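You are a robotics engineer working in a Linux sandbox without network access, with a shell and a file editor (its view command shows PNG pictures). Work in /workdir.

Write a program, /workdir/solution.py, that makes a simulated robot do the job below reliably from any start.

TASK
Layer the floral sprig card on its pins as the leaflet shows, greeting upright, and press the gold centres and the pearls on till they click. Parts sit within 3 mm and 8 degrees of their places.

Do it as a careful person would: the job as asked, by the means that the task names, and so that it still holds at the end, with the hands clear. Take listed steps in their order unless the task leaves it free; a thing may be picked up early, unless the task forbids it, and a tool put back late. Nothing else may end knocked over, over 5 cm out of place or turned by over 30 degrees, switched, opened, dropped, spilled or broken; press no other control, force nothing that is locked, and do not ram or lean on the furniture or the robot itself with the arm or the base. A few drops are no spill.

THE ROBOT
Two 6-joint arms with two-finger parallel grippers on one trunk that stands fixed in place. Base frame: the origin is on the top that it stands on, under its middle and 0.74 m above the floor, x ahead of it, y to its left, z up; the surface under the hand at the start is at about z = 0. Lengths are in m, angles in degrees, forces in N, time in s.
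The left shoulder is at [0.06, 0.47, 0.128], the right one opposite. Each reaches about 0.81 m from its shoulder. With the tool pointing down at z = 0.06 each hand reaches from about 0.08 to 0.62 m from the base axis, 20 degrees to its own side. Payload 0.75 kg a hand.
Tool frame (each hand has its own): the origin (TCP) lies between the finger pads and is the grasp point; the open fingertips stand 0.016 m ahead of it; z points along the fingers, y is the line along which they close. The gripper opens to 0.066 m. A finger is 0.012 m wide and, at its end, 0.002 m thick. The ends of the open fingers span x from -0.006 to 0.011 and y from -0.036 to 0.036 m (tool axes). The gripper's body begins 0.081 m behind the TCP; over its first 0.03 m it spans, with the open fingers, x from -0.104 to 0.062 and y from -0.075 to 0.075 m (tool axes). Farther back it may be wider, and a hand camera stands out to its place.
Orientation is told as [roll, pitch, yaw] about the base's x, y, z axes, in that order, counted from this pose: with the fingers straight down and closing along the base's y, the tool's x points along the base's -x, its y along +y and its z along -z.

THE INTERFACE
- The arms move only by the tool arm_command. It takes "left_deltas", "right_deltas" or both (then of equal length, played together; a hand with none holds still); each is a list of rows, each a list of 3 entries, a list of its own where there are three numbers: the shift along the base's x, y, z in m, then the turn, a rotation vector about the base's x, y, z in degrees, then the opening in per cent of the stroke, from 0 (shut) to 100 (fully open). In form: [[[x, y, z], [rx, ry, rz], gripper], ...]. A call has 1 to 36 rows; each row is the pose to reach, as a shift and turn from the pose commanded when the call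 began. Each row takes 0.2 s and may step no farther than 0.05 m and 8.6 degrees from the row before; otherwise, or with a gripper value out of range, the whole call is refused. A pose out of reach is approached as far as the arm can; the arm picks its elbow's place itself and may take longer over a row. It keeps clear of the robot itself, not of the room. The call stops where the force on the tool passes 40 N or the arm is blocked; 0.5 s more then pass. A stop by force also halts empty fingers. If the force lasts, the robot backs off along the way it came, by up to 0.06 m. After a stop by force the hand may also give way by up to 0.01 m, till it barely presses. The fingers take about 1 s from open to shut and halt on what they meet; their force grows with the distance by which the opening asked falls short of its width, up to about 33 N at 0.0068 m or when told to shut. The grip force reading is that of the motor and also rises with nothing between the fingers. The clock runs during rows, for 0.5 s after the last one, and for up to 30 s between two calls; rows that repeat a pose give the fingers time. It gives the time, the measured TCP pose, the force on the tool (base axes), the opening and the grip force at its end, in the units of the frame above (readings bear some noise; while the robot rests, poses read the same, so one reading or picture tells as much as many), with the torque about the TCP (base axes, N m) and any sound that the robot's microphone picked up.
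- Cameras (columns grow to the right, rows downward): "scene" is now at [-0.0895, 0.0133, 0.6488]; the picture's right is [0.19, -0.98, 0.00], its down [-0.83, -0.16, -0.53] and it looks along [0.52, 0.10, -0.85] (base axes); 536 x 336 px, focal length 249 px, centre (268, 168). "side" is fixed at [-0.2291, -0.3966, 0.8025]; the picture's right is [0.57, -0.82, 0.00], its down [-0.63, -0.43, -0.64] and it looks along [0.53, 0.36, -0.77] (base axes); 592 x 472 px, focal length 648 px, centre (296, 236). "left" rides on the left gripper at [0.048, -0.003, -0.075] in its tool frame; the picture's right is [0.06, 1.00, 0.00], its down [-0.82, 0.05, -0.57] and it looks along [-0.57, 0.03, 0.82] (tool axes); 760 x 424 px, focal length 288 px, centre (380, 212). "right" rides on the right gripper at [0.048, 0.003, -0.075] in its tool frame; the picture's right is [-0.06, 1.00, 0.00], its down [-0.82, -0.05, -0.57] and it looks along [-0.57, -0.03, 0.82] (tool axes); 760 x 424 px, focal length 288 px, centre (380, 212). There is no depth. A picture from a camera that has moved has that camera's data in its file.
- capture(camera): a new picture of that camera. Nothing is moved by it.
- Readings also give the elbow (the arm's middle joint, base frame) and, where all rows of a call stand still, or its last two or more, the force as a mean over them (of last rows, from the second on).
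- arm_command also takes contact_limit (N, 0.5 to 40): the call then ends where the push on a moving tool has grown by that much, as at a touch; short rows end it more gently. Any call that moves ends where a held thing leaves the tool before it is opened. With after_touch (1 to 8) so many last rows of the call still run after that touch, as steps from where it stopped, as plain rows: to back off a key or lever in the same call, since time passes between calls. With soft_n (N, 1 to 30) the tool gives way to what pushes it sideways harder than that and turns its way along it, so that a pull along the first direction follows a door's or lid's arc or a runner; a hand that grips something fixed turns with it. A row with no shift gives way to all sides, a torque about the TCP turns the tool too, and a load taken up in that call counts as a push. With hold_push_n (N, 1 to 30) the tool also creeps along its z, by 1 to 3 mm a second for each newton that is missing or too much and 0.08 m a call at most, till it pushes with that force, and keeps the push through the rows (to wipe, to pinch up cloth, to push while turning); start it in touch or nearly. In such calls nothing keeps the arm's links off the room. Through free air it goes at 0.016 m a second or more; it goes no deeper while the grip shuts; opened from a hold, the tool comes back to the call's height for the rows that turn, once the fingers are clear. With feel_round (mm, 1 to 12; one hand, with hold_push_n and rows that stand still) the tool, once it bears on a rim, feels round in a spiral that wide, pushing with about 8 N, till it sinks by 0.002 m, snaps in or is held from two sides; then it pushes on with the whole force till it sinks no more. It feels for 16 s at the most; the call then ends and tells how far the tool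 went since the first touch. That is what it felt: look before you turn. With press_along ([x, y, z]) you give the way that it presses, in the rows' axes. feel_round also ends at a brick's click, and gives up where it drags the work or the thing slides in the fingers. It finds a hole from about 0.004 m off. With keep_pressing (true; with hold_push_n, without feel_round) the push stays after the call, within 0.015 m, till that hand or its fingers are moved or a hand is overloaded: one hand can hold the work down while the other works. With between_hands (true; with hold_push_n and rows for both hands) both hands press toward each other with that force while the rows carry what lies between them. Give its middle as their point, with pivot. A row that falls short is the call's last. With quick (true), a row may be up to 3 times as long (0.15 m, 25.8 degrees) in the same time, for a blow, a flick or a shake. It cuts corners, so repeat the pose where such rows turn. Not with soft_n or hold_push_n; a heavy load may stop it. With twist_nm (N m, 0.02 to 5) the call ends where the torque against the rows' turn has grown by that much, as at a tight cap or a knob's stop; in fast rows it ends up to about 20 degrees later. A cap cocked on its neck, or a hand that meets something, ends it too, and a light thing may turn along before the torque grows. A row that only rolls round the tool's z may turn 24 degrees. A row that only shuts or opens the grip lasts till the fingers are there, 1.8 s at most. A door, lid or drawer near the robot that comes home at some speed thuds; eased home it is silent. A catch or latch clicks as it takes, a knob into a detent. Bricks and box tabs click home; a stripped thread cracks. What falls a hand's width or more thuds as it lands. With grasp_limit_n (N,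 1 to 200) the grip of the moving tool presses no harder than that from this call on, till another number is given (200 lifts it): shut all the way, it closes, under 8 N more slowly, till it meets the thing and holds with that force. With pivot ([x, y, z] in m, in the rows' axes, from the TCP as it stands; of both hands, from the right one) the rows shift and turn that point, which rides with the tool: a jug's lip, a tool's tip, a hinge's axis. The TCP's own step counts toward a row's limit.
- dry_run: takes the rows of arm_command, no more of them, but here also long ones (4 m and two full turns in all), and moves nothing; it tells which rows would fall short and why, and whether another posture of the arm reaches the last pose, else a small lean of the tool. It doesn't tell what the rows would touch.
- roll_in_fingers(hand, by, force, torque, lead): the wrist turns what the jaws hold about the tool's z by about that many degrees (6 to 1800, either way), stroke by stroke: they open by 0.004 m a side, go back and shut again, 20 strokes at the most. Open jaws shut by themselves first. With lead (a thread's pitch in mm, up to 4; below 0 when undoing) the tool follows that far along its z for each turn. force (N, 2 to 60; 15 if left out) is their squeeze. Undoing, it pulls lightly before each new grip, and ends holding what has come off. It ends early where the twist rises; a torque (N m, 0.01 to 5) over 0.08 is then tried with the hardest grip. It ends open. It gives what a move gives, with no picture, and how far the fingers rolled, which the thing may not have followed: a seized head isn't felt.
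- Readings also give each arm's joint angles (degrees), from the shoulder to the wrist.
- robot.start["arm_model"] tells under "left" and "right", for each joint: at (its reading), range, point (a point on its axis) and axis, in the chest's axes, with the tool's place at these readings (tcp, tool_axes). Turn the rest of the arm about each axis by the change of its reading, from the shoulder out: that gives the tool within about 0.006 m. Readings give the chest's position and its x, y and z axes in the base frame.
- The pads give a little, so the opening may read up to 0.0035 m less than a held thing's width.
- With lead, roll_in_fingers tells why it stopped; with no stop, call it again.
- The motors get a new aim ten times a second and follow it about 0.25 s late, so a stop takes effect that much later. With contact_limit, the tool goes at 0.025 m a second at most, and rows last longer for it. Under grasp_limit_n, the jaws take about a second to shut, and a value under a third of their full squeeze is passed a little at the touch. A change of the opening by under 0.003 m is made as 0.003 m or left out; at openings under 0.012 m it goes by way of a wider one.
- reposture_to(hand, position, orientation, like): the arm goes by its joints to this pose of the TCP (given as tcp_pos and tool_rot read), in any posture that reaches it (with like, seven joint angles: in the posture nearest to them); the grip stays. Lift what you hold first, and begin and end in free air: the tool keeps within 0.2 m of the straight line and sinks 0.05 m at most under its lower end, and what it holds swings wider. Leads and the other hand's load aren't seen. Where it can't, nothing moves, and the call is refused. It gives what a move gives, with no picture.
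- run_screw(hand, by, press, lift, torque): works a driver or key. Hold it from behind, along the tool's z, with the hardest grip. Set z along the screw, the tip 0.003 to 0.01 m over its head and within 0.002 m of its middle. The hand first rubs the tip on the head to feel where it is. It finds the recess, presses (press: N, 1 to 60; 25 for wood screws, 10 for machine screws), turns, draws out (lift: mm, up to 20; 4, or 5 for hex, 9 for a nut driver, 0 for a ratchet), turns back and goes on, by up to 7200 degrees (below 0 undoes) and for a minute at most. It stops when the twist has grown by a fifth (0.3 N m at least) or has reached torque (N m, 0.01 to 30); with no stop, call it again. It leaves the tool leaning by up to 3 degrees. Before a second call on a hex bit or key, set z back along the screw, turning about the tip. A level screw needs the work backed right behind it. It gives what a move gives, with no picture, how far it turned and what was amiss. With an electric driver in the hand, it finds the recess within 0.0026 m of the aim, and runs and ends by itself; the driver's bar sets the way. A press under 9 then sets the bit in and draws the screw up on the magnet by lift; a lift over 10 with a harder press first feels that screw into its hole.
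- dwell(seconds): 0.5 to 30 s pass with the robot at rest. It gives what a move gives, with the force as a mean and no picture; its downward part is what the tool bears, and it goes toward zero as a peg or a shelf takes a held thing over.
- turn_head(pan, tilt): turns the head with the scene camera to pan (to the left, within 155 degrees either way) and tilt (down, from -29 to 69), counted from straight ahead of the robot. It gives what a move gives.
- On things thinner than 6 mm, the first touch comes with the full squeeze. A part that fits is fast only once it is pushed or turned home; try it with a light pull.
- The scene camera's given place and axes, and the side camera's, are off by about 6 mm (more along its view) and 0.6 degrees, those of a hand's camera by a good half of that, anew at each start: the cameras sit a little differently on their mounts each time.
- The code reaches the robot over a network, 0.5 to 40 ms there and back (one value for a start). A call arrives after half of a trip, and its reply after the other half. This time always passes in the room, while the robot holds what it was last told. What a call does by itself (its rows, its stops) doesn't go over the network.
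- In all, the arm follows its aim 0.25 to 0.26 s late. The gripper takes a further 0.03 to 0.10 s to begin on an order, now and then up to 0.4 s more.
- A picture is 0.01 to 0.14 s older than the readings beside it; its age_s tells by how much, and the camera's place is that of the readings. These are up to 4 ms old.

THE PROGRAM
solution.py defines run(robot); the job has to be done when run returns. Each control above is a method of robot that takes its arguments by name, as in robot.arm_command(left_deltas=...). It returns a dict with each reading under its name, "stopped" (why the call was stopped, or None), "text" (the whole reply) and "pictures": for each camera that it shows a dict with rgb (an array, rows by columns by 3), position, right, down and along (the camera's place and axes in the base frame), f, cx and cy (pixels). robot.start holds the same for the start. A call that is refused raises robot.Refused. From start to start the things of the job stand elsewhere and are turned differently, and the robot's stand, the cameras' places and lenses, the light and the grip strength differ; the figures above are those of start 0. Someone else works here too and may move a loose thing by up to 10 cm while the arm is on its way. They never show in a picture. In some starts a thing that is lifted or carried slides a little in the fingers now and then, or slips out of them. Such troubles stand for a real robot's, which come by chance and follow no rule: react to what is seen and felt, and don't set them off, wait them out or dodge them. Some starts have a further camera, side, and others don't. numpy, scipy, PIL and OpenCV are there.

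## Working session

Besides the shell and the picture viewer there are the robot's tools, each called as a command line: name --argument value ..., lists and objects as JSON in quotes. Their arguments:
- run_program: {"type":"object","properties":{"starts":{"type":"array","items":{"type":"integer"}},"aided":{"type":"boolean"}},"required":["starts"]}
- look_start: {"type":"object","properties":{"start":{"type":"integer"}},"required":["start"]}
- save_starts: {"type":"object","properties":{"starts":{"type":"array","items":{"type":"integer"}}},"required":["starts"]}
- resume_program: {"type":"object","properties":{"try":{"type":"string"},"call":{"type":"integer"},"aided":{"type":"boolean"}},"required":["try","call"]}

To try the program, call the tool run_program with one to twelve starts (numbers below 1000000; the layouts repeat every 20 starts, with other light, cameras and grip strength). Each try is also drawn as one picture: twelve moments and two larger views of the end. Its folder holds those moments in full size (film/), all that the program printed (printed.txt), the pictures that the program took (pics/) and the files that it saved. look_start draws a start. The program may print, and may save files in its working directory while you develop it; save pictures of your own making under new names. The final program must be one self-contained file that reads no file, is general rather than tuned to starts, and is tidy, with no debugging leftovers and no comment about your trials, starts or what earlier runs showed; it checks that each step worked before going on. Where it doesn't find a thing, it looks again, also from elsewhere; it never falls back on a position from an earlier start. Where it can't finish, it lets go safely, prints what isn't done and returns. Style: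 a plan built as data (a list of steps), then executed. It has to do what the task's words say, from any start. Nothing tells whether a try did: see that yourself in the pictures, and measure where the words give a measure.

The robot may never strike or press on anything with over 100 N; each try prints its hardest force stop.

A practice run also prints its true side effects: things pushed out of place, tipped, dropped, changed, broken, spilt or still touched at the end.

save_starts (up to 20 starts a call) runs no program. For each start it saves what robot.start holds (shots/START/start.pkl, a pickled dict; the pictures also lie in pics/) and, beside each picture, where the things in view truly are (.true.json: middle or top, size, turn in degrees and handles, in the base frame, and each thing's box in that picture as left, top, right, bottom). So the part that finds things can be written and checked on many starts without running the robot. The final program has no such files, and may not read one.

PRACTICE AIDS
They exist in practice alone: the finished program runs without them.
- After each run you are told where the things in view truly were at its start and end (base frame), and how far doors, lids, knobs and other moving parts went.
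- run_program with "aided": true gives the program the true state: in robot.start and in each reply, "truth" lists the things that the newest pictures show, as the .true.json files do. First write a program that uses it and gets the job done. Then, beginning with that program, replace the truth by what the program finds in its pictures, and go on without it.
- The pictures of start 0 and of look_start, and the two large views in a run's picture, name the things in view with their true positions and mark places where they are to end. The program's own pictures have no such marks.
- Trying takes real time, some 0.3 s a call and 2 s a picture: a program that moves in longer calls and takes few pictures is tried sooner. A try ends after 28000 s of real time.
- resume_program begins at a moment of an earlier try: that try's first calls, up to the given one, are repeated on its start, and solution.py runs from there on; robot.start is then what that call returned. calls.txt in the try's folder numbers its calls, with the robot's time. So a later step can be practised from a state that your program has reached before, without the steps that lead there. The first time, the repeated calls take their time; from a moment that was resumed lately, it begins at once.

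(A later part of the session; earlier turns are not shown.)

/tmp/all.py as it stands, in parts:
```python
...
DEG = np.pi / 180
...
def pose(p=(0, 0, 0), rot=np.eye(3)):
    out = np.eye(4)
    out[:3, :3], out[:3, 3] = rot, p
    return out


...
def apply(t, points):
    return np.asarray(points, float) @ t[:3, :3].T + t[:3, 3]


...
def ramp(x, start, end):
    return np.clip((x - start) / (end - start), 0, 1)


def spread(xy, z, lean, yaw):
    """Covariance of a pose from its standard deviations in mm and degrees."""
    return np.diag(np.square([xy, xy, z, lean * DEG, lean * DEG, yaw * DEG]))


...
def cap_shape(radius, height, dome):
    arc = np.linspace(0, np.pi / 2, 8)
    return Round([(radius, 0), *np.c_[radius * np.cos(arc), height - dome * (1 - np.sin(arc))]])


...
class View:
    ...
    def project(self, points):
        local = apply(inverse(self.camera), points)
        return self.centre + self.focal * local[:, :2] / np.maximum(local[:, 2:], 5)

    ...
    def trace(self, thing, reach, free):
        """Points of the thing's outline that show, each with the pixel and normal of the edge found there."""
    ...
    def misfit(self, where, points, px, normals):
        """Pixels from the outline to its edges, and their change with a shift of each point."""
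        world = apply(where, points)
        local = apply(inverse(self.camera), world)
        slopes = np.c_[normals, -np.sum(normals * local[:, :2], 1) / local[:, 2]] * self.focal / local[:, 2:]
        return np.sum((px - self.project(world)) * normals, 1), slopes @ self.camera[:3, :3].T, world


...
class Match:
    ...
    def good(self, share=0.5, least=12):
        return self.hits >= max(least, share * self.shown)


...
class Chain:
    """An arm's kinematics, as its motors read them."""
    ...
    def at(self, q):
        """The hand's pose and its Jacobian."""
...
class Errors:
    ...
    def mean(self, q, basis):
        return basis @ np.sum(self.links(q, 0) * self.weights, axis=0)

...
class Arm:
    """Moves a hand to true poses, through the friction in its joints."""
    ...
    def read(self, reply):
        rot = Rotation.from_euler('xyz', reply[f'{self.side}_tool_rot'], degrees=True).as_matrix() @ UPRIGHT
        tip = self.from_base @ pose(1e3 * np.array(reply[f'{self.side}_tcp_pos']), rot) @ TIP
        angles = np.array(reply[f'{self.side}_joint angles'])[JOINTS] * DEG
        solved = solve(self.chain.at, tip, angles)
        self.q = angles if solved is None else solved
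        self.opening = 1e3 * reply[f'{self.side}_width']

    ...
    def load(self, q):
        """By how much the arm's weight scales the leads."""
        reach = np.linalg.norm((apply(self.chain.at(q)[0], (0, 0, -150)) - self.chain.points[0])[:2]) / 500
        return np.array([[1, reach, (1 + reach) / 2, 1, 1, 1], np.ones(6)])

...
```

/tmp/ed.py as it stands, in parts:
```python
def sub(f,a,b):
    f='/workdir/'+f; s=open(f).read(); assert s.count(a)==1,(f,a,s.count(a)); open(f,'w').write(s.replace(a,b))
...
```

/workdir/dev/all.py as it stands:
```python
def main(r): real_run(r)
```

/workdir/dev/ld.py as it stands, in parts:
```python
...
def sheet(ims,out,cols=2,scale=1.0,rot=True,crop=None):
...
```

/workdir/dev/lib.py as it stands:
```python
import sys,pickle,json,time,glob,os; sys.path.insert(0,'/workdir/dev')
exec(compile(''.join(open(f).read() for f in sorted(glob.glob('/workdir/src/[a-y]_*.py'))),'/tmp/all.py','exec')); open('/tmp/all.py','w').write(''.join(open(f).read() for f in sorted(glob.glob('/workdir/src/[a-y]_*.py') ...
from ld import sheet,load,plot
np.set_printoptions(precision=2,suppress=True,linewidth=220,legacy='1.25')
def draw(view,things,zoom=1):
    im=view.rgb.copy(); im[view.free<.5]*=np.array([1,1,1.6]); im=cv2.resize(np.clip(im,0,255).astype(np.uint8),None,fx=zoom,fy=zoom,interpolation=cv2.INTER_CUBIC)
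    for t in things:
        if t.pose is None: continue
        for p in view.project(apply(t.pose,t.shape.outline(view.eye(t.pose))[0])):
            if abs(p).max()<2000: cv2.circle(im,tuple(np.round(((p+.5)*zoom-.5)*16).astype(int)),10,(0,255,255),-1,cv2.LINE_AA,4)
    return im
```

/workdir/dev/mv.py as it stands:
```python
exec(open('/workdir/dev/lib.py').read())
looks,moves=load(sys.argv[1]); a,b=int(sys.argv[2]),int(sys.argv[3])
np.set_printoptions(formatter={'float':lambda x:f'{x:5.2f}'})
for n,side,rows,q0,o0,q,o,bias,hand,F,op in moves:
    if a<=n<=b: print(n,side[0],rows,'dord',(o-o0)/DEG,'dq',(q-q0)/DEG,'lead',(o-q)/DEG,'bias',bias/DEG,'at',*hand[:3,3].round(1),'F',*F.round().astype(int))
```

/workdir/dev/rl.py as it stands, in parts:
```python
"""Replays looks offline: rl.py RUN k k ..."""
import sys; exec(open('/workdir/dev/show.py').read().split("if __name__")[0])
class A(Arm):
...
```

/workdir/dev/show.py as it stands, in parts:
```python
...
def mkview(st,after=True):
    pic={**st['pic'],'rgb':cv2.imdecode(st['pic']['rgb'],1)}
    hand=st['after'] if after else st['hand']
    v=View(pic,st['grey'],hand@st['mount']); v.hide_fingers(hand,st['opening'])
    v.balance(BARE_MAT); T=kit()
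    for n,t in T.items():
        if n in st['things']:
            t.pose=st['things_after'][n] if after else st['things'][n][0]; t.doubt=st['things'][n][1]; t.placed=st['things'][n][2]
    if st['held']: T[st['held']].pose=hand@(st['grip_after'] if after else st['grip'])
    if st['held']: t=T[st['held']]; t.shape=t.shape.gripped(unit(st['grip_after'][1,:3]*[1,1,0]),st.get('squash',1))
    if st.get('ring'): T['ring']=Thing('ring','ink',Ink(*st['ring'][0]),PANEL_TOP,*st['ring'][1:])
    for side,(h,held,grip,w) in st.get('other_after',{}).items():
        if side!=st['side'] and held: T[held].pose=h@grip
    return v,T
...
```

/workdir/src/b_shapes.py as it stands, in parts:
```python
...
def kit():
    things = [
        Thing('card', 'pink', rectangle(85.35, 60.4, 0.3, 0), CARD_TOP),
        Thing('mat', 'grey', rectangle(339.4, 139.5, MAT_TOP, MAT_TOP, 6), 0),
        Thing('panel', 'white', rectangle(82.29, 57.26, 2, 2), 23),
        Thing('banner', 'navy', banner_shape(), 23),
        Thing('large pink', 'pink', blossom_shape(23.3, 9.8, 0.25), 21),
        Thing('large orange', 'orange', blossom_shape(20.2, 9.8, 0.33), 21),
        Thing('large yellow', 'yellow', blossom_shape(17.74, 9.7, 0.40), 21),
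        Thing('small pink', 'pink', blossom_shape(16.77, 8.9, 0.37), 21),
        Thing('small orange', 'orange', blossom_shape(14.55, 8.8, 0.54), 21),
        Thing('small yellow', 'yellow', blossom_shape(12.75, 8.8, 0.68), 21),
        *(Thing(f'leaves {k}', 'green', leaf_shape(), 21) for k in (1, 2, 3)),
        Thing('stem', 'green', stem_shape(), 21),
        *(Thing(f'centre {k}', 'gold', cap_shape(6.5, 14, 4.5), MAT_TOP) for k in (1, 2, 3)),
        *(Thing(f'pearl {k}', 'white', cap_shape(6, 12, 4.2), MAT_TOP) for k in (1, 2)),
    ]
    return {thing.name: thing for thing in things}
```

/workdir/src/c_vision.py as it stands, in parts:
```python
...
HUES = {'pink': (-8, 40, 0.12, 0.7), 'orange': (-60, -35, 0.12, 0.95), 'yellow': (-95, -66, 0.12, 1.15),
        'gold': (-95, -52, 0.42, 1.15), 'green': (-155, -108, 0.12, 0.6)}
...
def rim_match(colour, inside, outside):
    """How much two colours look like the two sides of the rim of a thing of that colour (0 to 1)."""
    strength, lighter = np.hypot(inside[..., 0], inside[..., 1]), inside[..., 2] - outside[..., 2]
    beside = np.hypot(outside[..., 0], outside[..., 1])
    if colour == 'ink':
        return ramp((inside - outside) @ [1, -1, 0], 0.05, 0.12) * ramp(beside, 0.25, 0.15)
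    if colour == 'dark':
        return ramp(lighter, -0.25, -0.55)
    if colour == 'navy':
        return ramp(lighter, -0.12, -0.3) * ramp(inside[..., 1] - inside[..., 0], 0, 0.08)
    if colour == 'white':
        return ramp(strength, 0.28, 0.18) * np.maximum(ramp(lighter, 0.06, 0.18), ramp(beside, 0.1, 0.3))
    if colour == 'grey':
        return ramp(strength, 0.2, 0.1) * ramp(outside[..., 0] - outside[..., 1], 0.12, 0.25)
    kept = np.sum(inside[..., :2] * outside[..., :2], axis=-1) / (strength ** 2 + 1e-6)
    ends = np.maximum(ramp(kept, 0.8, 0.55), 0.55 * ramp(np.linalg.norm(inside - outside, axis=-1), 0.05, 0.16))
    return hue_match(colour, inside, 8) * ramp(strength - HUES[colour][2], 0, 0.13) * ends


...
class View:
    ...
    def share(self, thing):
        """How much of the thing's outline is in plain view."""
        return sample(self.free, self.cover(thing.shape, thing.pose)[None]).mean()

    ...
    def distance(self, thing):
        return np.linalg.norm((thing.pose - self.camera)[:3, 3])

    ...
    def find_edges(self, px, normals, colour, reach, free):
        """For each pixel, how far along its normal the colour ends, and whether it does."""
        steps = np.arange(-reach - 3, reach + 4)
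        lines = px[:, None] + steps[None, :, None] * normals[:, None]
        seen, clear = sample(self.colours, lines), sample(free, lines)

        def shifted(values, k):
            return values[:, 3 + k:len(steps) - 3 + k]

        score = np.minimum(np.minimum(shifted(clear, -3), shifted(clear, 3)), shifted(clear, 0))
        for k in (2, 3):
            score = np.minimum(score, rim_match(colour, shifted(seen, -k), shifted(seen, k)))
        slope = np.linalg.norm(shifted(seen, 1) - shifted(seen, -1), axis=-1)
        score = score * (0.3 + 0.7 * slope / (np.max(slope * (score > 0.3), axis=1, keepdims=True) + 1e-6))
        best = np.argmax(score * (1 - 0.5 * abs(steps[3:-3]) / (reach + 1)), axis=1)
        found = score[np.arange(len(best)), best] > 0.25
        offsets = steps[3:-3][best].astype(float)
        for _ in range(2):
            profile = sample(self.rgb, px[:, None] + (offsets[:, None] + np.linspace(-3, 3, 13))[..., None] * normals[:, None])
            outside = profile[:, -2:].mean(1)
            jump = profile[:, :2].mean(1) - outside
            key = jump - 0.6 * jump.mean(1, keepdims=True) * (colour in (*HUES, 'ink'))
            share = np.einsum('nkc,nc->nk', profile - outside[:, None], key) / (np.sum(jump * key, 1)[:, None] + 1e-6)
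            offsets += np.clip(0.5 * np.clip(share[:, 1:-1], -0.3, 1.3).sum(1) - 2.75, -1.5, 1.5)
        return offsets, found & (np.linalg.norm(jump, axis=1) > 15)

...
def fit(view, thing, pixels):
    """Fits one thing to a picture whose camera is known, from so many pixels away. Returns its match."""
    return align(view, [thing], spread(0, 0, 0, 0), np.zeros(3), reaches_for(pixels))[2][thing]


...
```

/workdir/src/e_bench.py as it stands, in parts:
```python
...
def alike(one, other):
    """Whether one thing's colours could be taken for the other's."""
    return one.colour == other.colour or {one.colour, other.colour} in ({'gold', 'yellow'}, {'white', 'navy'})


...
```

View /workdir/v/s.png

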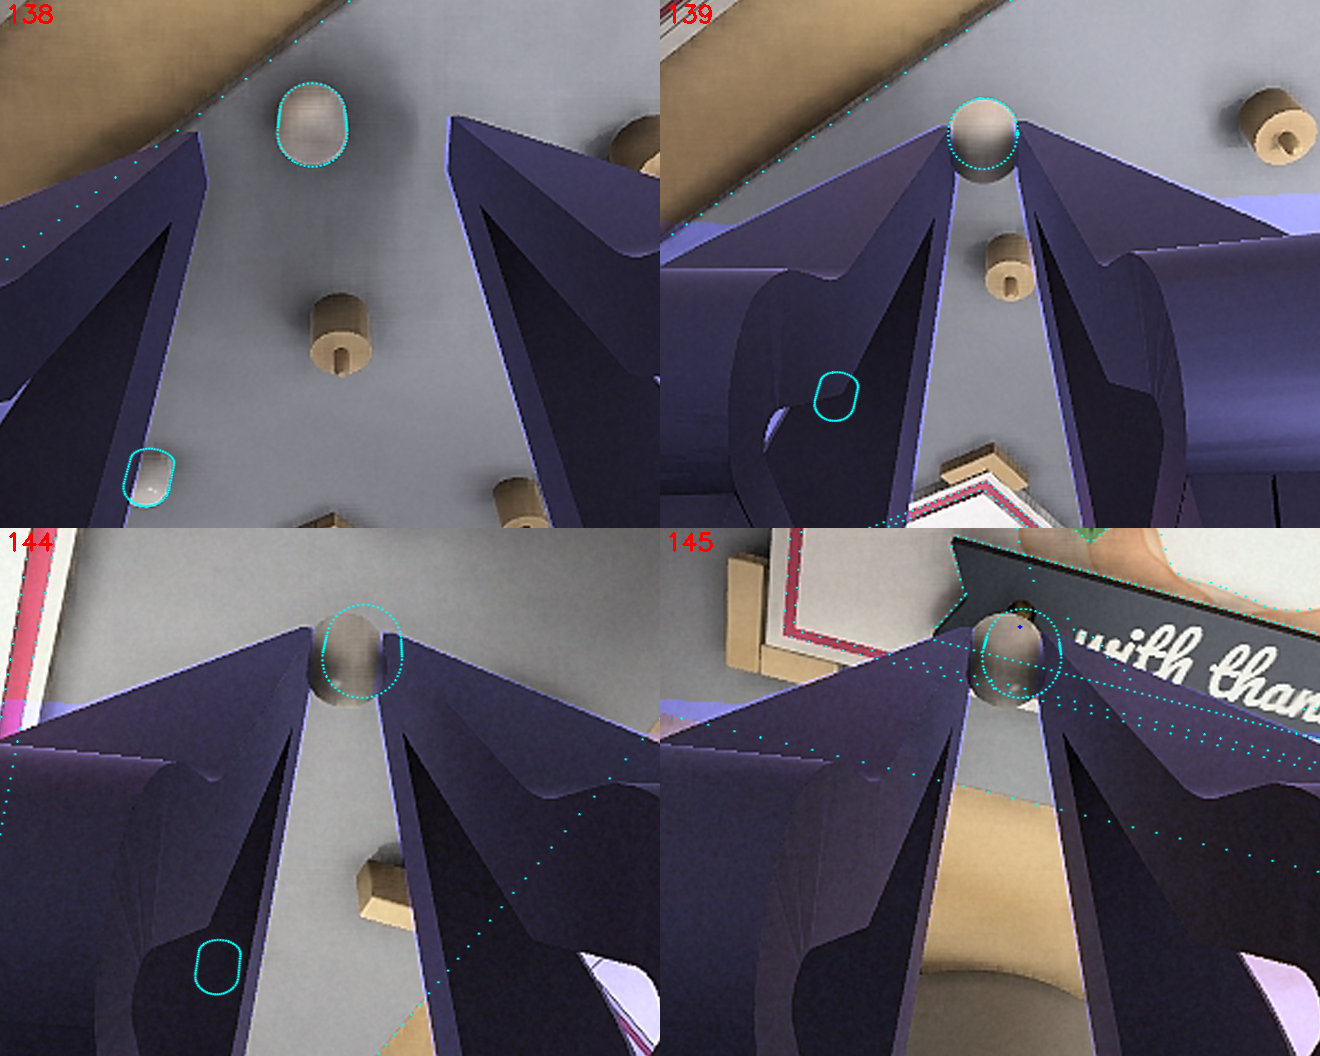

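```bash
cd /workdir && sed -i 's/for n,side,rows,q0,o0,q,o,bias,hand,F,op in moves:/for n,side,rows,q0,o0,q,o,bias,hand,F,op in moves:/' dev/mv.py && python3 - <<'EOF'
exec(open('/workdir/dev/lib.py').read())
for run in ('025_start25','025_start31','025_start33'):
    looks,moves=load(run)
    print(run)
    R=[m for m in moves if m[1]=='right']
    for k in range(0,len(R),28):
        m=R[k]; L=np.array([(x[6]-x[5])/DEG for x in R[k:k+28]])
        print(m[0],'lead min',L.min(0).round(1),'max',L.max(0).round(1),'bias',(m[7]/DEG).round(1))
EOF
python3 dev/mv.py 025_start25 440 460 | cut -c1-200;  python3 dev/mv.py 025_start25 654 664| cut -c1-200
```

```text
025_start25
3 lead min [-0.2 -2.2 -1.5 -0.4 -0.6 -0.9] max [0.3 0.5 0.4 0.9 0.6 0.6] bias [ 0.  -1.1 -0.4  0.1  0.1  0. ]
66 lead min [-0.2 -2.6 -0.9 -0.1 -0.4 -0.3] max [ 0.1 -0.1  0.2  0.3  0.5  0.2] bias [ 0.  -1.1 -0.5  0.3  0.2 -0.1]
184 lead min [-0.2 -2.5 -0.7 -0.1 -0.3 -0.2] max [ 0.2 -0.   0.1  0.3  0.4  0.2] bias [ 0.  -1.2 -0.3  0.1  0.1 -0. ]
224 lead min [-0.1 -2.2 -0.4 -0.1 -0.5 -0.2] max [ 0.1 -0.1  0.8  0.6  0.3  0.1] bias [ 0.1 -1.1 -0.4  0.1  0.1  0. ]
263 lead min [-0.  -2.2  0.   0.3 -0.5 -0.2] max [ 0.1 -0.   0.8  0.6  0.3 -0. ] bias [ 0.  -1.1 -0.2  0.4 -0.1 -0. ]
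302 lead min [-0.2 -2.1 -0.3 -0.6 -0.8 -0.3] max [0.3 0.6 1.3 0.5 0.6 0.7] bias [ 0.  -1.  -0.1  0.5 -0.  -0. ]
340 lead min [-0.6 -2.3 -0.8 -0.2 -0.4 -0.5] max [0.2 0.3 0.6 0.5 0.8 0.5] bias [ 0.  -0.8  0.1  0.   0.4  0. ]
377 lead min [-0.5 -3.5 -0.3 -0.8 -3.  -0.8] max [0.4 0.2 3.4 0.8 0.5 0.7] bias [-0.1 -0.8 -0.   0.3  0.2 -0.1]
412 lead min [ 0.2 -3.1  1.3 -1.4 -2.4  0.4] max [ 0.5 -0.8  2.4 -0.7 -1.7  1.6] bias [ 0.  -1.5  0.9 -0.6 -2.4 -0.1]
447 lead min [-0.5 -2.4 -0.3 -1.4 -2.1 -0.6] max [0.7 0.4 1.6 0.9 0.5 0.8] bias [ 0.1 -1.7  1.1 -1.1 -1.9  0.5]
485 lead min [-0.2 -1.8 -0.  -0.7 -0.6 -0.8] max [0.2 0.8 1.  1.2 0.2 0.6] bias [ 0.1 -0.9  0.7 -0.8 -1.6  0.4]
521 lead min [-0.5 -2.4 -1.1 -0.1 -0.6 -0.5] max [0.2 1.  1.1 0.6 0.5 0.2] bias [-0.  -0.4  0.5  0.4 -0.1  0. ]
669 lead min [-0.1 -2.5 -1.6 -0.2 -0.5 -0. ] max [ 0.2  1.  -0.   0.3  0.9  0.2] bias [-0.  -0.6  0.2  0.3  0.1 -0. ]
699 lead min [-0.1 -2.6 -1.2 -0.2 -0.6 -0.3] max [ 0.2 -0.1  0.4  0.4  0.4  0.3] bias [-0.  -0.8 -0.1  0.2  0.3 -0.1]
738 lead min [-0.2 -2.7 -1.2 -0.7 -0.5 -0.2] max [0.1 1.3 0.9 0.3 0.5 0.2] bias [-0.1 -1.1 -0.4  0.2  0.  -0.1]
773 lead min [-0.2 -2.1 -1.  -0.3 -0.1 -0. ] max [0.1 1.2 0.9 0.2 0.4 0.3] bias [-0.  -1.1 -0.5  0.2  0.2 -0. ]
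025_start31
3 lead min [-0.3 -2.1 -1.2 -0.7 -0.7 -0.7] max [ 0.3 -0.   0.7  0.6  0.6  0.5] bias [ 0.  -1.1 -0.4  0.1  0.1  0. ]
65 lead min [-0.5 -2.1 -1.1 -0.7 -0.5 -0.4] max [ 0.4 -0.2  0.2  0.2  0.4  0.7] bias [ 0.  -1.1 -0.5  0.3  0.1 -0. ]
180 lead min [-0.1 -2.2 -1.1 -0.2 -0.5 -0.4] max [0.4 0.1 0.1 0.2 0.6 0.6] bias [-0.  -1.  -0.5  0.1  0.1  0.1]
219 lead min [-0.1 -2.  -1.1 -0.1 -0.3 -0.4] max [ 0.2 -0.   0.2  0.5  0.4  0.3] bias [ 0.  -1.  -0.6  0.1  0.1  0.1]
259 lead min [-0.4 -2.1 -0.5  0.2 -0.4 -0.5] max [0.1 0.6 0.4 0.5 0.8 0.3] bias [ 0.1 -0.9 -0.5  0.4  0.3  0.1]
300 lead min [-0.5 -2.1 -0.6 -0.3 -0.3 -0.5] max [0.3 0.2 0.5 0.4 0.6 0.4] bias [-0.1 -0.8 -0.3  0.3  0.2 -0. ]
336 lead min [-0.2 -1.9 -0.8 -0.2 -0.2 -0.2] max [0.4 0.4 0.4 0.2 0.8 0.5] bias [-0.1 -0.9 -0.1 -0.1  0.3 -0.1]
377 lead min [-0.3 -2.7 -0.7 -0.4 -0.2 -0.6] max [0.3 0.3 0.6 0.3 0.7 0.5] bias [ 0.  -0.8 -0.2  0.1  0.4  0. ]
414 lead min [-0.4 -2.6 -0.8  0.2 -1.9 -0.6] max [ 0.  -0.8  1.7  0.8  0.6 -0.1] bias [-0.  -0.9 -0.1 -0.2  0.2 -0. ]
448 lead min [-0.4 -2.7 -0.3  0.3 -1.9 -0.7] max [-0.   0.3  1.5  0.8  0.2 -0.2] bias [-0.  -1.8  0.4  0.7 -1.5 -0.1]
488 lead min [-0.6 -1.7 -1.4 -0.1 -0.3 -0.9] max [0.4 0.3 0.2 1.1 0.7 0.1] bias [-0.  -1.1  0.3  0.8 -0.4 -0.2]
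570 lead min [-0.1 -2.5 -1.3 -0.4 -0.7 -0.3] max [ 0.2 -0.2  0.2  0.2  0.5  0.5] bias [ 0.1 -0.7 -0.3  0.2 -0.  -0.2]
638 lead min [-0.2 -2.1 -1.3 -0.1 -0.2 -0.2] max [0.1 0.3 0.2 0.2 0.5 0.2] bias [ 0.1 -1.2 -0.5  0.1 -0.2  0. ]
672 lead min [-0.3 -2.5 -0.5 -0.5 -0.5 -0.4] max [0.  0.3 0.4 0.2 0.3 0.2] bias [ 0.1 -1.1 -0.6  0.   0.  -0. ]
025_start33
3 lead min [-0.3 -1.9 -1.2 -1.1 -0.6 -0.6] max [0.4 0.1 0.5 0.7 0.9 1. ] bias [ 0.  -1.1 -0.4  0.1  0.1  0. ]
66 lead min [-0.5 -2.1 -1.1 -0.5 -0.6 -0.3] max [0.2 0.  0.1 0.2 0.6 0.4] bias [-0.  -1.  -0.5  0.1  0.3 -0.2]
143 lead min [-0.2 -2.1 -0.9 -0.3 -0.3 -0.6] max [ 0.1 -0.1  0.1  0.5  0.4  0.2] bias [ 0.  -1.  -0.6  0.1  0.1 -0. ]
182 lead min [-0.1 -1.9 -0.9 -0.1 -0.3 -0.3] max [ 0.2 -0.   0.5  0.5  0.3  0.3] bias [-0.  -1.  -0.6  0.1  0.2 -0.1]
222 lead min [-0.3 -2.3 -0.2 -0.1 -0.5 -0.4] max [0.3 0.6 0.7 0.6 0.4 0.1] bias [ 0.1 -0.9 -0.3  0.3  0.2 -0.1]
261 lead min [-0.4 -2.2 -0.6 -0.3 -0.3 -0.6] max [0.3 0.3 0.3 0.3 0.4 0.2] bias [-0.  -0.9 -0.1  0.   0.1 -0.1]
298 lead min [-0.1 -2.5 -0.5 -0.1 -0.6 -0.2] max [0.2 0.  0.7 0.5 0.3 0.2] bias [-0.1 -0.9 -0.1  0.1  0.2 -0.2]
338 lead min [-0.1 -2.2 -0.5 -0.3 -0.4 -0.2] max [0.2 0.1 0.6 0.5 0.2 0.5] bias [ 0.  -1.1  0.1  0.4 -0.1 -0.1]
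374 lead min [-0.1 -2.1 -0.7 -0.3 -0.4 -0.1] max [0.2 0.2 0.3 0.1 0.3 0.2] bias [ 0.  -0.9  0.   0.1  0.   0.1]
412 lead min [-0.1 -2.5 -0.3 -0.2 -0.4 -0.1] max [0.2 1.  1.2 0.3 0.3 0.2] bias [ 0.  -1.  -0.2 -0.1 -0.   0. ]
445 lead min [-0.7 -2.1 -1.1 -0.2 -0.4 -0.6] max [0.5 1.7 1.3 0.6 0.4 0.2] bias [ 0.  -1.2  0.   0.   0.   0. ]
515 lead min [-0.2 -1.7 -0.9 -0.5 -0.  -0.2] max [0.3 2.3 1.8 0.2 0.8 0.2] bias [-0.1 -1.1 -0.   0.1  0.1 -0.1]
552 lead min [-0.2 -1.7 -0.4 -1.6 -1.9 -0.2] max [0.5 0.8 1.5 0.2 0.8 1.3] bias [-0.  -0.4 -0.3  0.1  0.4 -0. ]
589 lead min [-1.1 -2.4 -0.9 -1.5 -1.2 -0.7] max [ 0.5 -0.   1.6  0.6  0.4  1.2] bias [ 0.2 -0.9  0.3 -1.1 -1.   0.3]
668 lead min [-0.6 -2.  -1.  -0.9 -0.5 -0.2] max [0.2 1.5 0.8 0.3 0.4 0.3] bias [ 0.1 -1.1 -0.2  0.  -0.1  0.1]
721 lead min [-0.4 -2.4 -1.  -0.2 -0.4 -0.1] max [ 0.1 -0.  -0.2  0.1  0.4  0.2] bias [-0.  -1.2 -0.4  0.1  0.1 -0. ]
441 r 2 dord [ 1.11 -2.41  2.26 -3.24 -2.07  3.59] dq [ 0.80 -0.69  1.72 -2.73 -2.20  2.52] lead [ 0.46 -2.57  2.04 -1.43 -2.02  1.58] bias [ 0.08 -1.70  0.93 -1.11 -1.90  0.26] at -45.5 9.4 36.4 F -1
442 r 2 dord [-0.24  1.90 -0.68  0.82  0.73 -0.85] dq [ 0.00  0.24 -0.08  0.11  0.47 -0.05] lead [ 0.22 -0.90  1.43 -0.72 -1.75  0.78] bias [ 0.10 -1.68  0.96 -1.11 -1.90  0.36] at -44.0 8.5 34.0 F 12
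444 r 3 dord [ 0.00 -0.51 -0.08 -0.28 -0.03 -0.05] dq [-0.02  0.03 -0.27  0.16  0.17 -0.24] lead [ 0.24 -1.45  1.63 -1.16 -1.96  0.97] bias [ 0.10 -1.68  0.96 -1.11 -1.90  0.36] at -45.0 8.6 35.2 F -3
445 r 2 dord [-0.02 -1.55 -0.27  0.00  0.00 -0.24] dq [-0.02 -0.43 -0.07  0.04 -0.19 -0.48] lead [ 0.24 -2.56  1.42 -1.20 -1.76  1.21] bias [ 0.10 -1.68  0.96 -1.11 -1.90  0.36] at -46.6 9.3 40.0 F -1
446 r 3 dord [-0.13 -1.48 -3.83  0.67  3.94 -2.40] dq [-0.09 -1.06 -4.09  0.61  4.42 -2.03] lead [ 0.20 -2.99  1.68 -1.15 -2.25  0.84] bias [ 0.10 -1.67  0.96 -1.11 -1.90  0.36] at -51.6 11.4 70.9 F -
447 r 3 dord [ 0.00  0.78 -0.26  0.00  0.22 -0.05] dq [ 0.01 -0.27  0.03 -0.25 -0.32  0.01] lead [ 0.19 -1.94  1.38 -0.90 -1.70  0.79] bias [ 0.10 -1.74  1.06 -1.11 -1.90  0.46] at -52.5 12.5 73.9 F 0
449 r 36 dord [-25.74 -2.48  4.46  7.88 14.16 149.97] dq [-25.09 -2.47  5.23  6.47 12.75 150.85] lead [-0.47 -1.95  0.62  0.51 -0.29 -0.09] bias [ 0.10 -1.74  1.06 -1.11 -1.90  0.46] at 138.6 132.8 59
450 r 5 dord [-0.99 -0.68  1.30  0.04 -1.20  5.44] dq [-1.01 -0.73  1.20  0.14 -1.15  5.41] lead [-0.44 -1.90  0.72  0.41 -0.35 -0.06] bias [ 0.10 -1.74  1.06 -1.11 -1.90  0.46] at 145.2 137.1 59.6 F 
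452 r 4 dord [-0.10  3.48  2.62  0.02 -4.57 -1.68] dq [-0.10  1.67  3.10 -0.14 -4.82 -1.17] lead [-0.45 -0.09  0.24  0.57 -0.10 -0.58] bias [ 0.05 -1.64  0.96 -1.11 -1.90  0.36] at 146.6 137.6 29.6 F 
454 r 5 dord [ 0.32 -0.07  0.34 -0.61 -1.68  0.59] dq [ 0.02  0.06  0.34 -0.57 -1.69  0.30] lead [-0.15 -0.22  0.23  0.53 -0.09 -0.30] bias [ 0.02 -1.54  0.86 -1.11 -1.90  0.32] at 145.3 142.2 27.8 F 
455 r 5 dord [ 0.02 -0.02  0.34  0.36 -0.50  0.30] dq [ 0.02 -0.01  0.42  0.28 -0.80  0.45] lead [-0.15 -0.23  0.15  0.62  0.21 -0.44] bias [ 0.02 -1.45  0.86 -0.71 -1.90  0.32] at 144.0 141.9 25.8 F 
456 r 5 dord [ 0.02 -0.76  0.42  0.36 -0.10 -0.82] dq [ 0.02 -0.05  0.67  0.46 -0.36 -0.85] lead [-0.15 -0.94 -0.10  0.51  0.47 -0.40] bias [ 0.02 -1.39  0.86 -0.31 -1.50  0.32] at 144.2 139.0 22.8 F 
457 r 5 dord [ 0.02  1.35 -1.55  0.10  1.43  0.42] dq [ 0.10  0.54 -1.39  0.01  1.76  0.43] lead [-0.23 -0.13 -0.25  0.61  0.13 -0.41] bias [ 0.02 -1.39  0.86  0.02 -1.10  0.33] at 143.3 138.6 24.8 F 
458 r 4 dord [ 0.10 -0.78  0.71 -0.24 -0.72  0.43] dq [ 0.14 -0.06  0.39 -0.13 -0.72  0.21] lead [-0.27 -0.85  0.08  0.49  0.13 -0.19] bias [ 0.02 -1.34  0.77  0.25 -0.70  0.33] at 142.3 138.6 23.5 F 
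459 r 4 dord [ 0.14 -0.06  0.39 -0.13 -0.72  0.21] dq [ 0.07  0.01  0.04 -0.12 -0.34  0.23] lead [-0.20 -0.92  0.42  0.49 -0.25 -0.21] bias [ 0.02 -1.34  0.77  0.25 -0.70  0.33] at 141.5 139.3 23.3 F 
654 l 3 dord [ 0.00  0.64  0.00  0.02  0.00 -0.08] dq [ 0.01 -0.12  0.14 -0.05 -0.15  0.02] lead [-0.00 -1.70 -0.68  0.07  0.00 -0.04] bias [ 0.00 -1.32 -0.43  0.14 -0.15 -0.08] at 45.9 9.7 64.8 F -2 
655 l 25 dord [-49.05 -56.46 65.38 -2.90 -1.05 41.52] dq [-49.13 -56.92 64.87 -2.94 -1.35 41.27] lead [ 0.07 -1.23 -0.17  0.11  0.30  0.22] bias [ 0.00 -1.32 -0.43  0.14 -0.15 -0.08] at -405.2 53.1 17
657 r 22 dord [32.81 70.42 -84.23  8.66  6.06 -56.19] dq [32.64 71.20 -84.56  8.46  6.69 -56.06] lead [ 0.12 -1.01  0.24  0.21 -0.62 -0.17] bias [-0.07 -0.15  0.21  0.49 -0.02 -0.09] at 1.3 151.7 40.7
659 r 4 dord [-0.73 -2.39  7.36 -0.23 -6.57 -2.18] dq [-0.53 -1.31  8.39  0.02 -7.37 -2.06] lead [-0.08 -2.08 -0.80 -0.03  0.18 -0.29] bias [-0.08 -0.25  0.28  0.49 -0.02 -0.04] at 5.2 156.0 11.1 F -2
661 r 5 dord [ 0.00 -0.37  0.91  1.08 -0.90  0.15] dq [ 0.01 -0.03  0.26  0.86 -0.64  0.02] lead [-0.09 -2.42 -0.15  0.18 -0.08 -0.17] bias [-0.03 -0.35  0.18  0.49 -0.02 -0.04] at 1.8 155.0 11.1 F -1
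662 r 5 dord [ 0.00 -0.36  0.26 -0.14 -0.24  0.02] dq [-0.01 -0.49  0.48 -0.11 -0.40 -0.09] lead [-0.08 -2.29 -0.36  0.16  0.08 -0.06] bias [-0.03 -0.45  0.18  0.37 -0.04 -0.04] at 1.7 155.8 13.8 F -2
663 r 5 dord [ 0.00 -0.47  0.48 -0.05 -0.34  0.00] dq [-0.01 -0.86  1.23  0.09 -0.73  0.02] lead [-0.07 -1.90 -1.12  0.02  0.48 -0.08] bias [-0.03 -0.55  0.18  0.28  0.01 -0.04] at 1.9 155.4 16.3 F -2
664 r 5 dord [ 0.00 -0.59  1.23 -0.05 -0.80  0.00] dq [ 0.02 -0.28  0.64 -0.42 -0.22 -0.05] lead [-0.09 -2.22 -0.52  0.38 -0.10 -0.02] bias [-0.03 -0.54  0.18  0.18  0.20 -0.04] at 3.8 155.5 15.4 F -1
```

```bash
cd /workdir && cat > dev/drift.py <<'EOF'
exec(open('/workdir/dev/lib.py').read())
run=sys.argv[1]; side=sys.argv[2]; W=int(sys.argv[3]) if len(sys.argv)>3 else 20
looks,moves=load(run)
ck=pickle.load(open(sorted(glob.glob(f'/workdir/runs/{run}/ck_*.pkl'))[0],'rb'))
a=Arm.__new__(Arm); vars(a).update(ck['arms'][side]); a.chain=Chain.__new__(Chain); vars(a.chain).update(ck['arms'][side]['chain'])
R=[m for m in moves if m[1]==side]
for k in range(0,len(R),W):
    A=[];y=[]
    for n,s,rows,q0,o0,q,o,bias,hand,F,op in R[k:k+W]:
        J=a.chain.at(q)[1]; Ji=np.linalg.inv(J); low,high=Arm.LEADS*a.load(q); dq=q-q0
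        for j in range(6):
            if j in(3,4) and rows==5: exp=(low[j]+high[j])/2; w=1
            elif abs(dq[j])>0.25*DEG and rows<=4: exp=high[j] if dq[j]>0 else low[j]; w=1
            else: exp=(low[j]+high[j])/2; w=0.3
            w/=np.array([.1,.4,.3,.2,.2,.2])[j]*DEG
            A.append(Ji[j]*w); y.append(((o-q)[j]-exp)*w)
    d=np.linalg.lstsq(np.array(A),np.array(y),rcond=None)[0]
    print(R[k][0],'-',R[min(k+W,len(R))-1][0],'d',d[:3].round(1),(d[3:]/DEG).round(2),'at',np.mean([m[8][:2,3] for m in R[k:k+W]],0).round(),'elbow',round(np.mean([m[5][2] for m in R[k:k+W]])/DEG))
EOF
python3 dev/drift.py 025_start33 right 16;python3 dev/drift.py 025_start25 right 20
```

```text
3 - 46 d [-0.1  0.6  0.2] [0.21 0.07 0.2 ] at [-9. 39.] elbow 91
47 - 69 d [-0.1  0.3 -1.1] [-0.22 -0.02 -0.01] at [70.  8.] elbow 135
109 - 129 d [-0.3  0.2  0.3] [ 0.05  0.11 -0.07] at [147.  78.] elbow 96
131 - 152 d [-0.2  0.5  0.1] [0.07 0.   0.05] at [131.  28.] elbow 101
153 - 176 d [-0.2 -0.1 -0. ] [-0.03  0.11  0.12] at [93.  2.] elbow 99
177 - 198 d [-1.   0.9 -0. ] [0.05 0.15 0.01] at [109.  -5.] elbow 105
200 - 220 d [ 2.2 -1.5 -4.1] [-0.42 -0.61 -0.02] at [135.  35.] elbow 104
222 - 244 d [ 3.2 -1.7 -5.6] [-0.54 -0.77 -0.01] at [ 70. -14.] elbow 92
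245 - 265 d [ 2.1 -0.9 -3.6] [-0.1  -0.5   0.13] at [43. 10.] elbow 83
266 - 286 d [ 1.6 -0.3 -1.8] [-0.14 -0.06  0.24] at [129.  83.] elbow 93
287 - 309 d [ 2.5 -1.4 -3.6] [-0.22 -0.61 -0.04] at [66. -2.] elbow 95
310 - 330 d [ 2.  -2.2 -3.5] [-0.41 -0.23  0.04] at [ 18. -10.] elbow 78
331 - 351 d [ 2.  -1.7 -3.5] [-0.29 -0.44  0.14] at [97. 99.] elbow 89
352 - 373 d [ 2.4 -1.3 -4.1] [-0.34 -0.52 -0.09] at [28. 27.] elbow 81
374 - 394 d [ 1.3 -0.4 -2.6] [-0.06 -0.32 -0.01] at [84. 23.] elbow 99
396 - 416 d [ 1.9 -0.6 -3.5] [ 0.01 -0.56  0.24] at [ 40. 111.] elbow 73
417 - 434 d [ 2.2 -0.8 -3.8] [-0.21 -0.54  0.01] at [-27.  42.] elbow 58
435 - 455 d [ 2.1 -1.5 -1.8] [-0.08 -0.26  0.04] at [ 1. 52.] elbow 61
456 - 510 d [ 1.7 -2.1 -2.2] [-0.33 -0.27  0.04] at [37. 25.] elbow 74
511 - 529 d [ 3.5  0.5 -7.9] [-0.27 -1.23 -0.07] at [29. 63.] elbow 77
530 - 551 d [ 3.2 -1.1 -6.5] [-0.26 -1.06  0.12] at [ 2. 33.] elbow 73
552 - 572 d [ 3.5 -0.5 -7.2] [-0.22 -1.15  0.08] at [  2. -42.] elbow 84
574 - 594 d [ 3.3  0.3 -7.2] [ 1.02 -0.82 -0.12] at [117. 151.] elbow 84
595 - 656 d [ 3.6  1.  -0.7] [ 0.27 -0.12  0.09] at [38. 22.] elbow 81
657 - 679 d [-1.   0.1  0.7] [ 0.02  0.26 -0.01] at [-38. -59.] elbow 83
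680 - 706 d [ 0.6  2.1 -0.4] [ 0.33 -0.15  0.11] at [ 15. -25.] elbow 78
707 - 724 d [ 0.4  0.5 -2.1] [ 0.09 -0.06  0.13] at [93. 14.] elbow 78
3 - 52 d [-1.   0.5 -0.9] [0.11 0.05 0.07] at [-6. 25.] elbow 85
54 - 161 d [-0.1  0.4 -0.1] [ 0.05  0.03 -0.02] at [174.  62.] elbow 104
162 - 188 d [ 0.6 -0.4 -0.5] [-0.07 -0.03  0.04] at [42. 15.] elbow 64
189 - 218 d [-0.9 -0.8 -0.1] [0.06 0.15 0.08] at [119.  13.] elbow 87
219 - 245 d [ 0.2 -0.2 -0.9] [0.03 0.02 0.08] at [104.  -0.] elbow 90
247 - 272 d [ 1.7 -2.3 -6. ] [-0.73 -0.52  0.06] at [33. 17.] elbow 61
274 - 300 d [ 3.1 -2.9 -8.5] [-0.88 -0.9   0.07] at [-45.   3.] elbow 42
302 - 328 d [ 3.1 -1.6 -6.5] [-0.27 -0.87 -0.07] at [101. -19.] elbow 85
330 - 354 d [ 1.7 -0.6 -0.5] [-0.11 -0.29 -0.02] at [26. 33.] elbow 60
356 - 381 d [ 0.9 -1.6 -3.7] [-0.54 -0.15  0.02] at [123.  64.] elbow 80
382 - 406 d [2.5 1.3 3.3] [ 0.47  0.81 -0.16] at [ 69. -21.] elbow 85
407 - 430 d [ 2.3 -0.4 -1. ] [ 1.06  0.5  -0.16] at [-46.   9.] elbow 63
431 - 457 d [1.4 4.5 8.3] [ 1.15  1.42 -0.87] at [20. 55.] elbow 72
458 - 483 d [ 3.6  0.1 -2.8] [ 0.52 -0.56 -0.74] at [107. 124.] elbow 70
485 - 509 d [  5.4  -5.6 -17.5] [-1.64 -1.6  -0.03] at [66. 73.] elbow 70
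510 - 536 d [ 3.  -3.  -9.6] [-1.02 -0.83  0.01] at [94. 29.] elbow 85
539 - 672 d [ 0.2 -0.  -3.3] [-0.23 -0.16  0.14] at [ 35. 110.] elbow 51
673 - 694 d [-0.5  0.7  0.9] [ 0.04  0.14 -0.08] at [  8. 147.] elbow 44
695 - 722 d [-0.8 -0.   0.2] [0.02 0.16 0.07] at [19. 53.] elbow 66
723 - 745 d [ 0.8  1.8 -0.8] [ 0.17 -0.1  -0.  ] at [ 1. 19.] elbow 56
746 - 772 d [ 0.6 -0.8 -1.2] [-0.11 -0.18  0.07] at [35. 39.] elbow 61
773 - 784 d [ 1.1  0.5 -0.7] [ 0.   -0.25 -0.06] at [ 75. -36.] elbow 84
```

```bash
cd /workdir && cat > dev/pearl.py <<'EOF'
__name__='x'
exec(open('/workdir/dev/show.py').read())
tiles=[]
for run in ('025_start25','025_start33','025_start31'):
    looks,moves=load(run)
    for k,st in enumerate(looks):
        if st['held'] and st['held'].startswith('pearl') and (k-1<0 or looks[k-1]['held']!=st['held'] or looks[k-2]['held']!=st['held']):
            v,T=mkview(st)
            t=T[st['held']]; g=st['grip'].copy()
            c=v.project(apply(st['after'],[(0,0,0)]))[0].astype(int)
            x0,y0=c[0]-40,c[1]-30
            col=v.colours[y0:y0+80,x0:x0+80]
            a=np.clip(v.rgb[y0:y0+80,x0:x0+80],0,255)
            b=np.repeat(np.clip(128+600*(col[...,0]-col[...,1]),0,255)[...,None],3,2)
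            cc=np.repeat(np.clip(128+200*col[...,2],0,255)[...,None],3,2)
            im=cv2.resize(np.vstack([a,b,cc]).astype(np.uint8),None,fx=2,fy=2,interpolation=cv2.INTER_CUBIC); cv2.putText(im,f'{run[-2:]} {k}',(2,14),0,.5,(255,0,0),1); tiles.append(im)
sheet(tiles,'s',10,rot=False)
EOF
python3 dev/pearl.py
```

```text
(no output)
```

View /workdir/v/s.png

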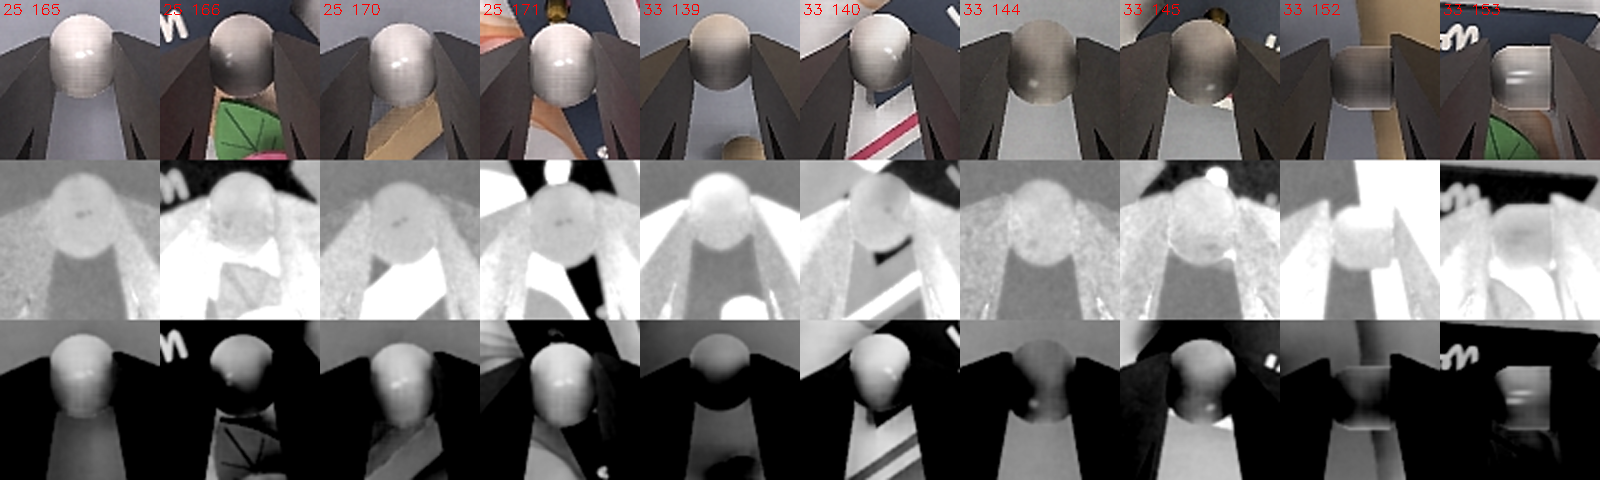

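```bash
cd /workdir && cat > /tmp/e2.py <<'EOF'
exec(open('/tmp/ed.py').read())
sub('src/c_vision.py','''    if colour == 'grey':
''','''    if colour == 'pearl':
        jump = np.hypot((inside - outside) @ [1, -1, 0] / 0.08, lighter / 0.4)
        return ramp(strength, 0.4, 0.28) * ramp(inside @ [1, -1, 0], -0.02, 0.04) * ramp(jump, 0.45, 1)
    if colour == 'grey':
''')
sub('src/c_vision.py',"(colour in (*HUES, 'ink'))","(colour in (*HUES, 'ink', 'pearl'))")
sub('src/c_vision.py','''    if colour == 'white':
        return ramp(seen''','''    if colour == 'pearl':
        return ramp(seen @ [1, -1, 0], 0.03, 0.1) * ramp(strength, 0.3, 0.2) * ramp(seen[..., 2] - level, -0.5, -0.2)
    if colour == 'white':
        return ramp(seen''')
sub('src/b_shapes.py',"f'pearl {k}', 'white'","f'pearl {k}', 'pearl'")
sub('src/e_bench.py',"({'gold', 'yellow'}, {'white', 'navy'})","({'gold', 'yellow'}, {'pearl', 'navy'}, {'pearl', 'white'})")
EOF
python3 /tmp/e2.py; cat > dev/capfit.py <<'EOF'
__name__='x'
exec(open('/workdir/dev/show.py').read())
for run in sys.argv[1:]:
    looks,moves=load(run); out={}
    for k,st in enumerate(looks):
        cand=[n for n,p in st['things_after'].items() if n[:5] in('centr','pearl') and p is not None and n!=st['held'] and not st['things'][n][2] and abs(p[2,3]-9)<.01 and np.linalg.norm((p-st['after'])[:3,3])<110]
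        if not cand: continue
        v,T=mkview(st)
        for n in cand:
            t=T[n]
            if v.share(t)<0.95 or st['held']: continue
            r=[]
            for col in ([t.colour] if n[0]=='c' else ['white','pearl']):
                a=replace(t,colour=col,doubt=spread(1,0,0,0)); m=fit(v,a,7)
                b=replace(a,doubt=spread(5,10,0,0)); m2=fit(v,b,5)
                out.setdefault((n[0],col),[]).append((m.hits/max(m.shown,1),b.pose[2,3]-9,v.distance(t),np.linalg.norm((a.pose-t.pose)[:2,3])))
    for key,x in out.items():
        x=np.array(x); print(run,key,len(x),'share',np.percentile(x[:,0],(0,10,50)).round(2),'dz',np.percentile(x[:,1],(10,50,90)).round(1),'moved',np.percentile(x[:,3],(50,90)).round(1))
EOF
python3 dev/capfit.py 025_start22 025_start25 025_start31 025_start33 024_start21 024_start28
```

```text
025_start22 ('c', 'gold') 3 share [0.91 0.91 0.91] dz [-5.1 -4.5 -4.1] moved [0.  0.1]
025_start22 ('p', 'white') 1 share [0.88 0.88 0.88] dz [0.3 0.3 0.3] moved [0. 0.]
025_start22 ('p', 'pearl') 1 share [0.88 0.88 0.88] dz [0.3 0.3 0.3] moved [0. 0.]
025_start25 ('c', 'gold') 12 share [0.58 0.67 0.8 ] dz [-6.2 -5.1 -3.7] moved [0.1 0.2]
025_start25 ('p', 'white') 12 share [0.42 0.47 0.84] dz [-7.  -3.2 -1.4] moved [0.1 0.4]
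025_start25 ('p', 'pearl') 12 share [0.64 0.68 0.84] dz [-6.8 -2.5  2.1] moved [0.1 0.3]
025_start31 ('c', 'gold') 9 share [0.   0.65 0.85] dz [-7.2 -4.4 -1.7] moved [0.1 0.3]
025_start31 ('p', 'white') 4 share [0.59 0.62 0.7 ] dz [-3.4 -1.   1.1] moved [0.  0.1]
025_start31 ('p', 'pearl') 4 share [0.64 0.68 0.8 ] dz [-0.1  0.7  1.9] moved [0.1 0.1]
025_start33 ('c', 'gold') 12 share [0.88 0.92 1.  ] dz [-5.9 -4.3 -2.8] moved [0.1 0.2]
025_start33 ('p', 'white') 8 share [0.74 0.78 0.9 ] dz [-7.3 -4.6 -0.7] moved [0.2 0.4]
025_start33 ('p', 'pearl') 8 share [0.75 0.78 0.9 ] dz [-7.2 -4.6 -0.6] moved [0.2 0.4]
024_start21 ('c', 'gold') 1 share [0.95 0.95 0.95] dz [-4.5 -4.5 -4.5] moved [0. 0.]
```

```bash
cd /workdir && cat > dev/capfit2.py <<'EOF'
__name__='x'
exec(open('/workdir/dev/show.py').read())
from scipy.optimize import minimize
data={'c':[],'p':[]}
for run in sys.argv[1:]:
    looks,moves=load(run)
    for k,st in enumerate(looks):
        cand=[n for n,p in st['things_after'].items() if n[:5] in('centr','pearl') and p is not None and n!=st['held'] and not st['things'][n][2] and abs(p[2,3]-9)<.01 and np.linalg.norm((p-st['after'])[:3,3])<90]
        if not cand or st['held']: continue
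        v,T=mkview(st)
        for n in cand:
            if v.share(T[n])>0.95: data[n[0]].append((v,T[n]))
for key,x0 in (('c',(6.5,14,4.5)),('p',(6,12,4.2))):
    def cost(x,show=False):
        sh=cap_shape(*x); E=[]; Z=[]
        for v,t in data[key]:
            a=replace(t,shape=sh,doubt=spread(1,0,0,0)); m=fit(v,a,5)
            if not m.good(): continue
            tr=v.trace(a,3,v.free); e=v.misfit(a.pose,*tr[:3])[0]; E.append(np.mean(np.log(1+(e/.5)**2)))
            if show: b=replace(a,doubt=spread(5,10,0,0)); fit(v,b,5); Z.append(b.pose[2,3]-9)
        if show: print(key,len(E),np.round(x,2),np.mean(E),'dz',np.percentile(Z,(10,50,90)))
        return np.mean(E)
    cost(x0,True)
    r=minimize(cost,x0,method='Nelder-Mead',options=dict(maxfev=50,initial_simplex=np.vstack([x0,np.array(x0)+np.diag([-.25,-.6,1])])))
    cost(r.x,True)
EOF
python3 dev/capfit2.py 025_start25 025_start31 025_start33
```

```text
c 18 [ 6.5 14.   4.5] 0.8868319549172007 dz [-6.45 -4.52 -3.19]
c 18 [ 6.23 14.1   4.9 ] 0.131991954350975 dz [-1.38 -0.32  1.09]
p 22 [ 6.  12.   4.2] 0.7222243135355215 dz [-7.11 -3.1   1.32]
p 22 [ 5.94 11.58  4.87] 0.5266911883257471 dz [-3.07 -0.08  3.13]
```

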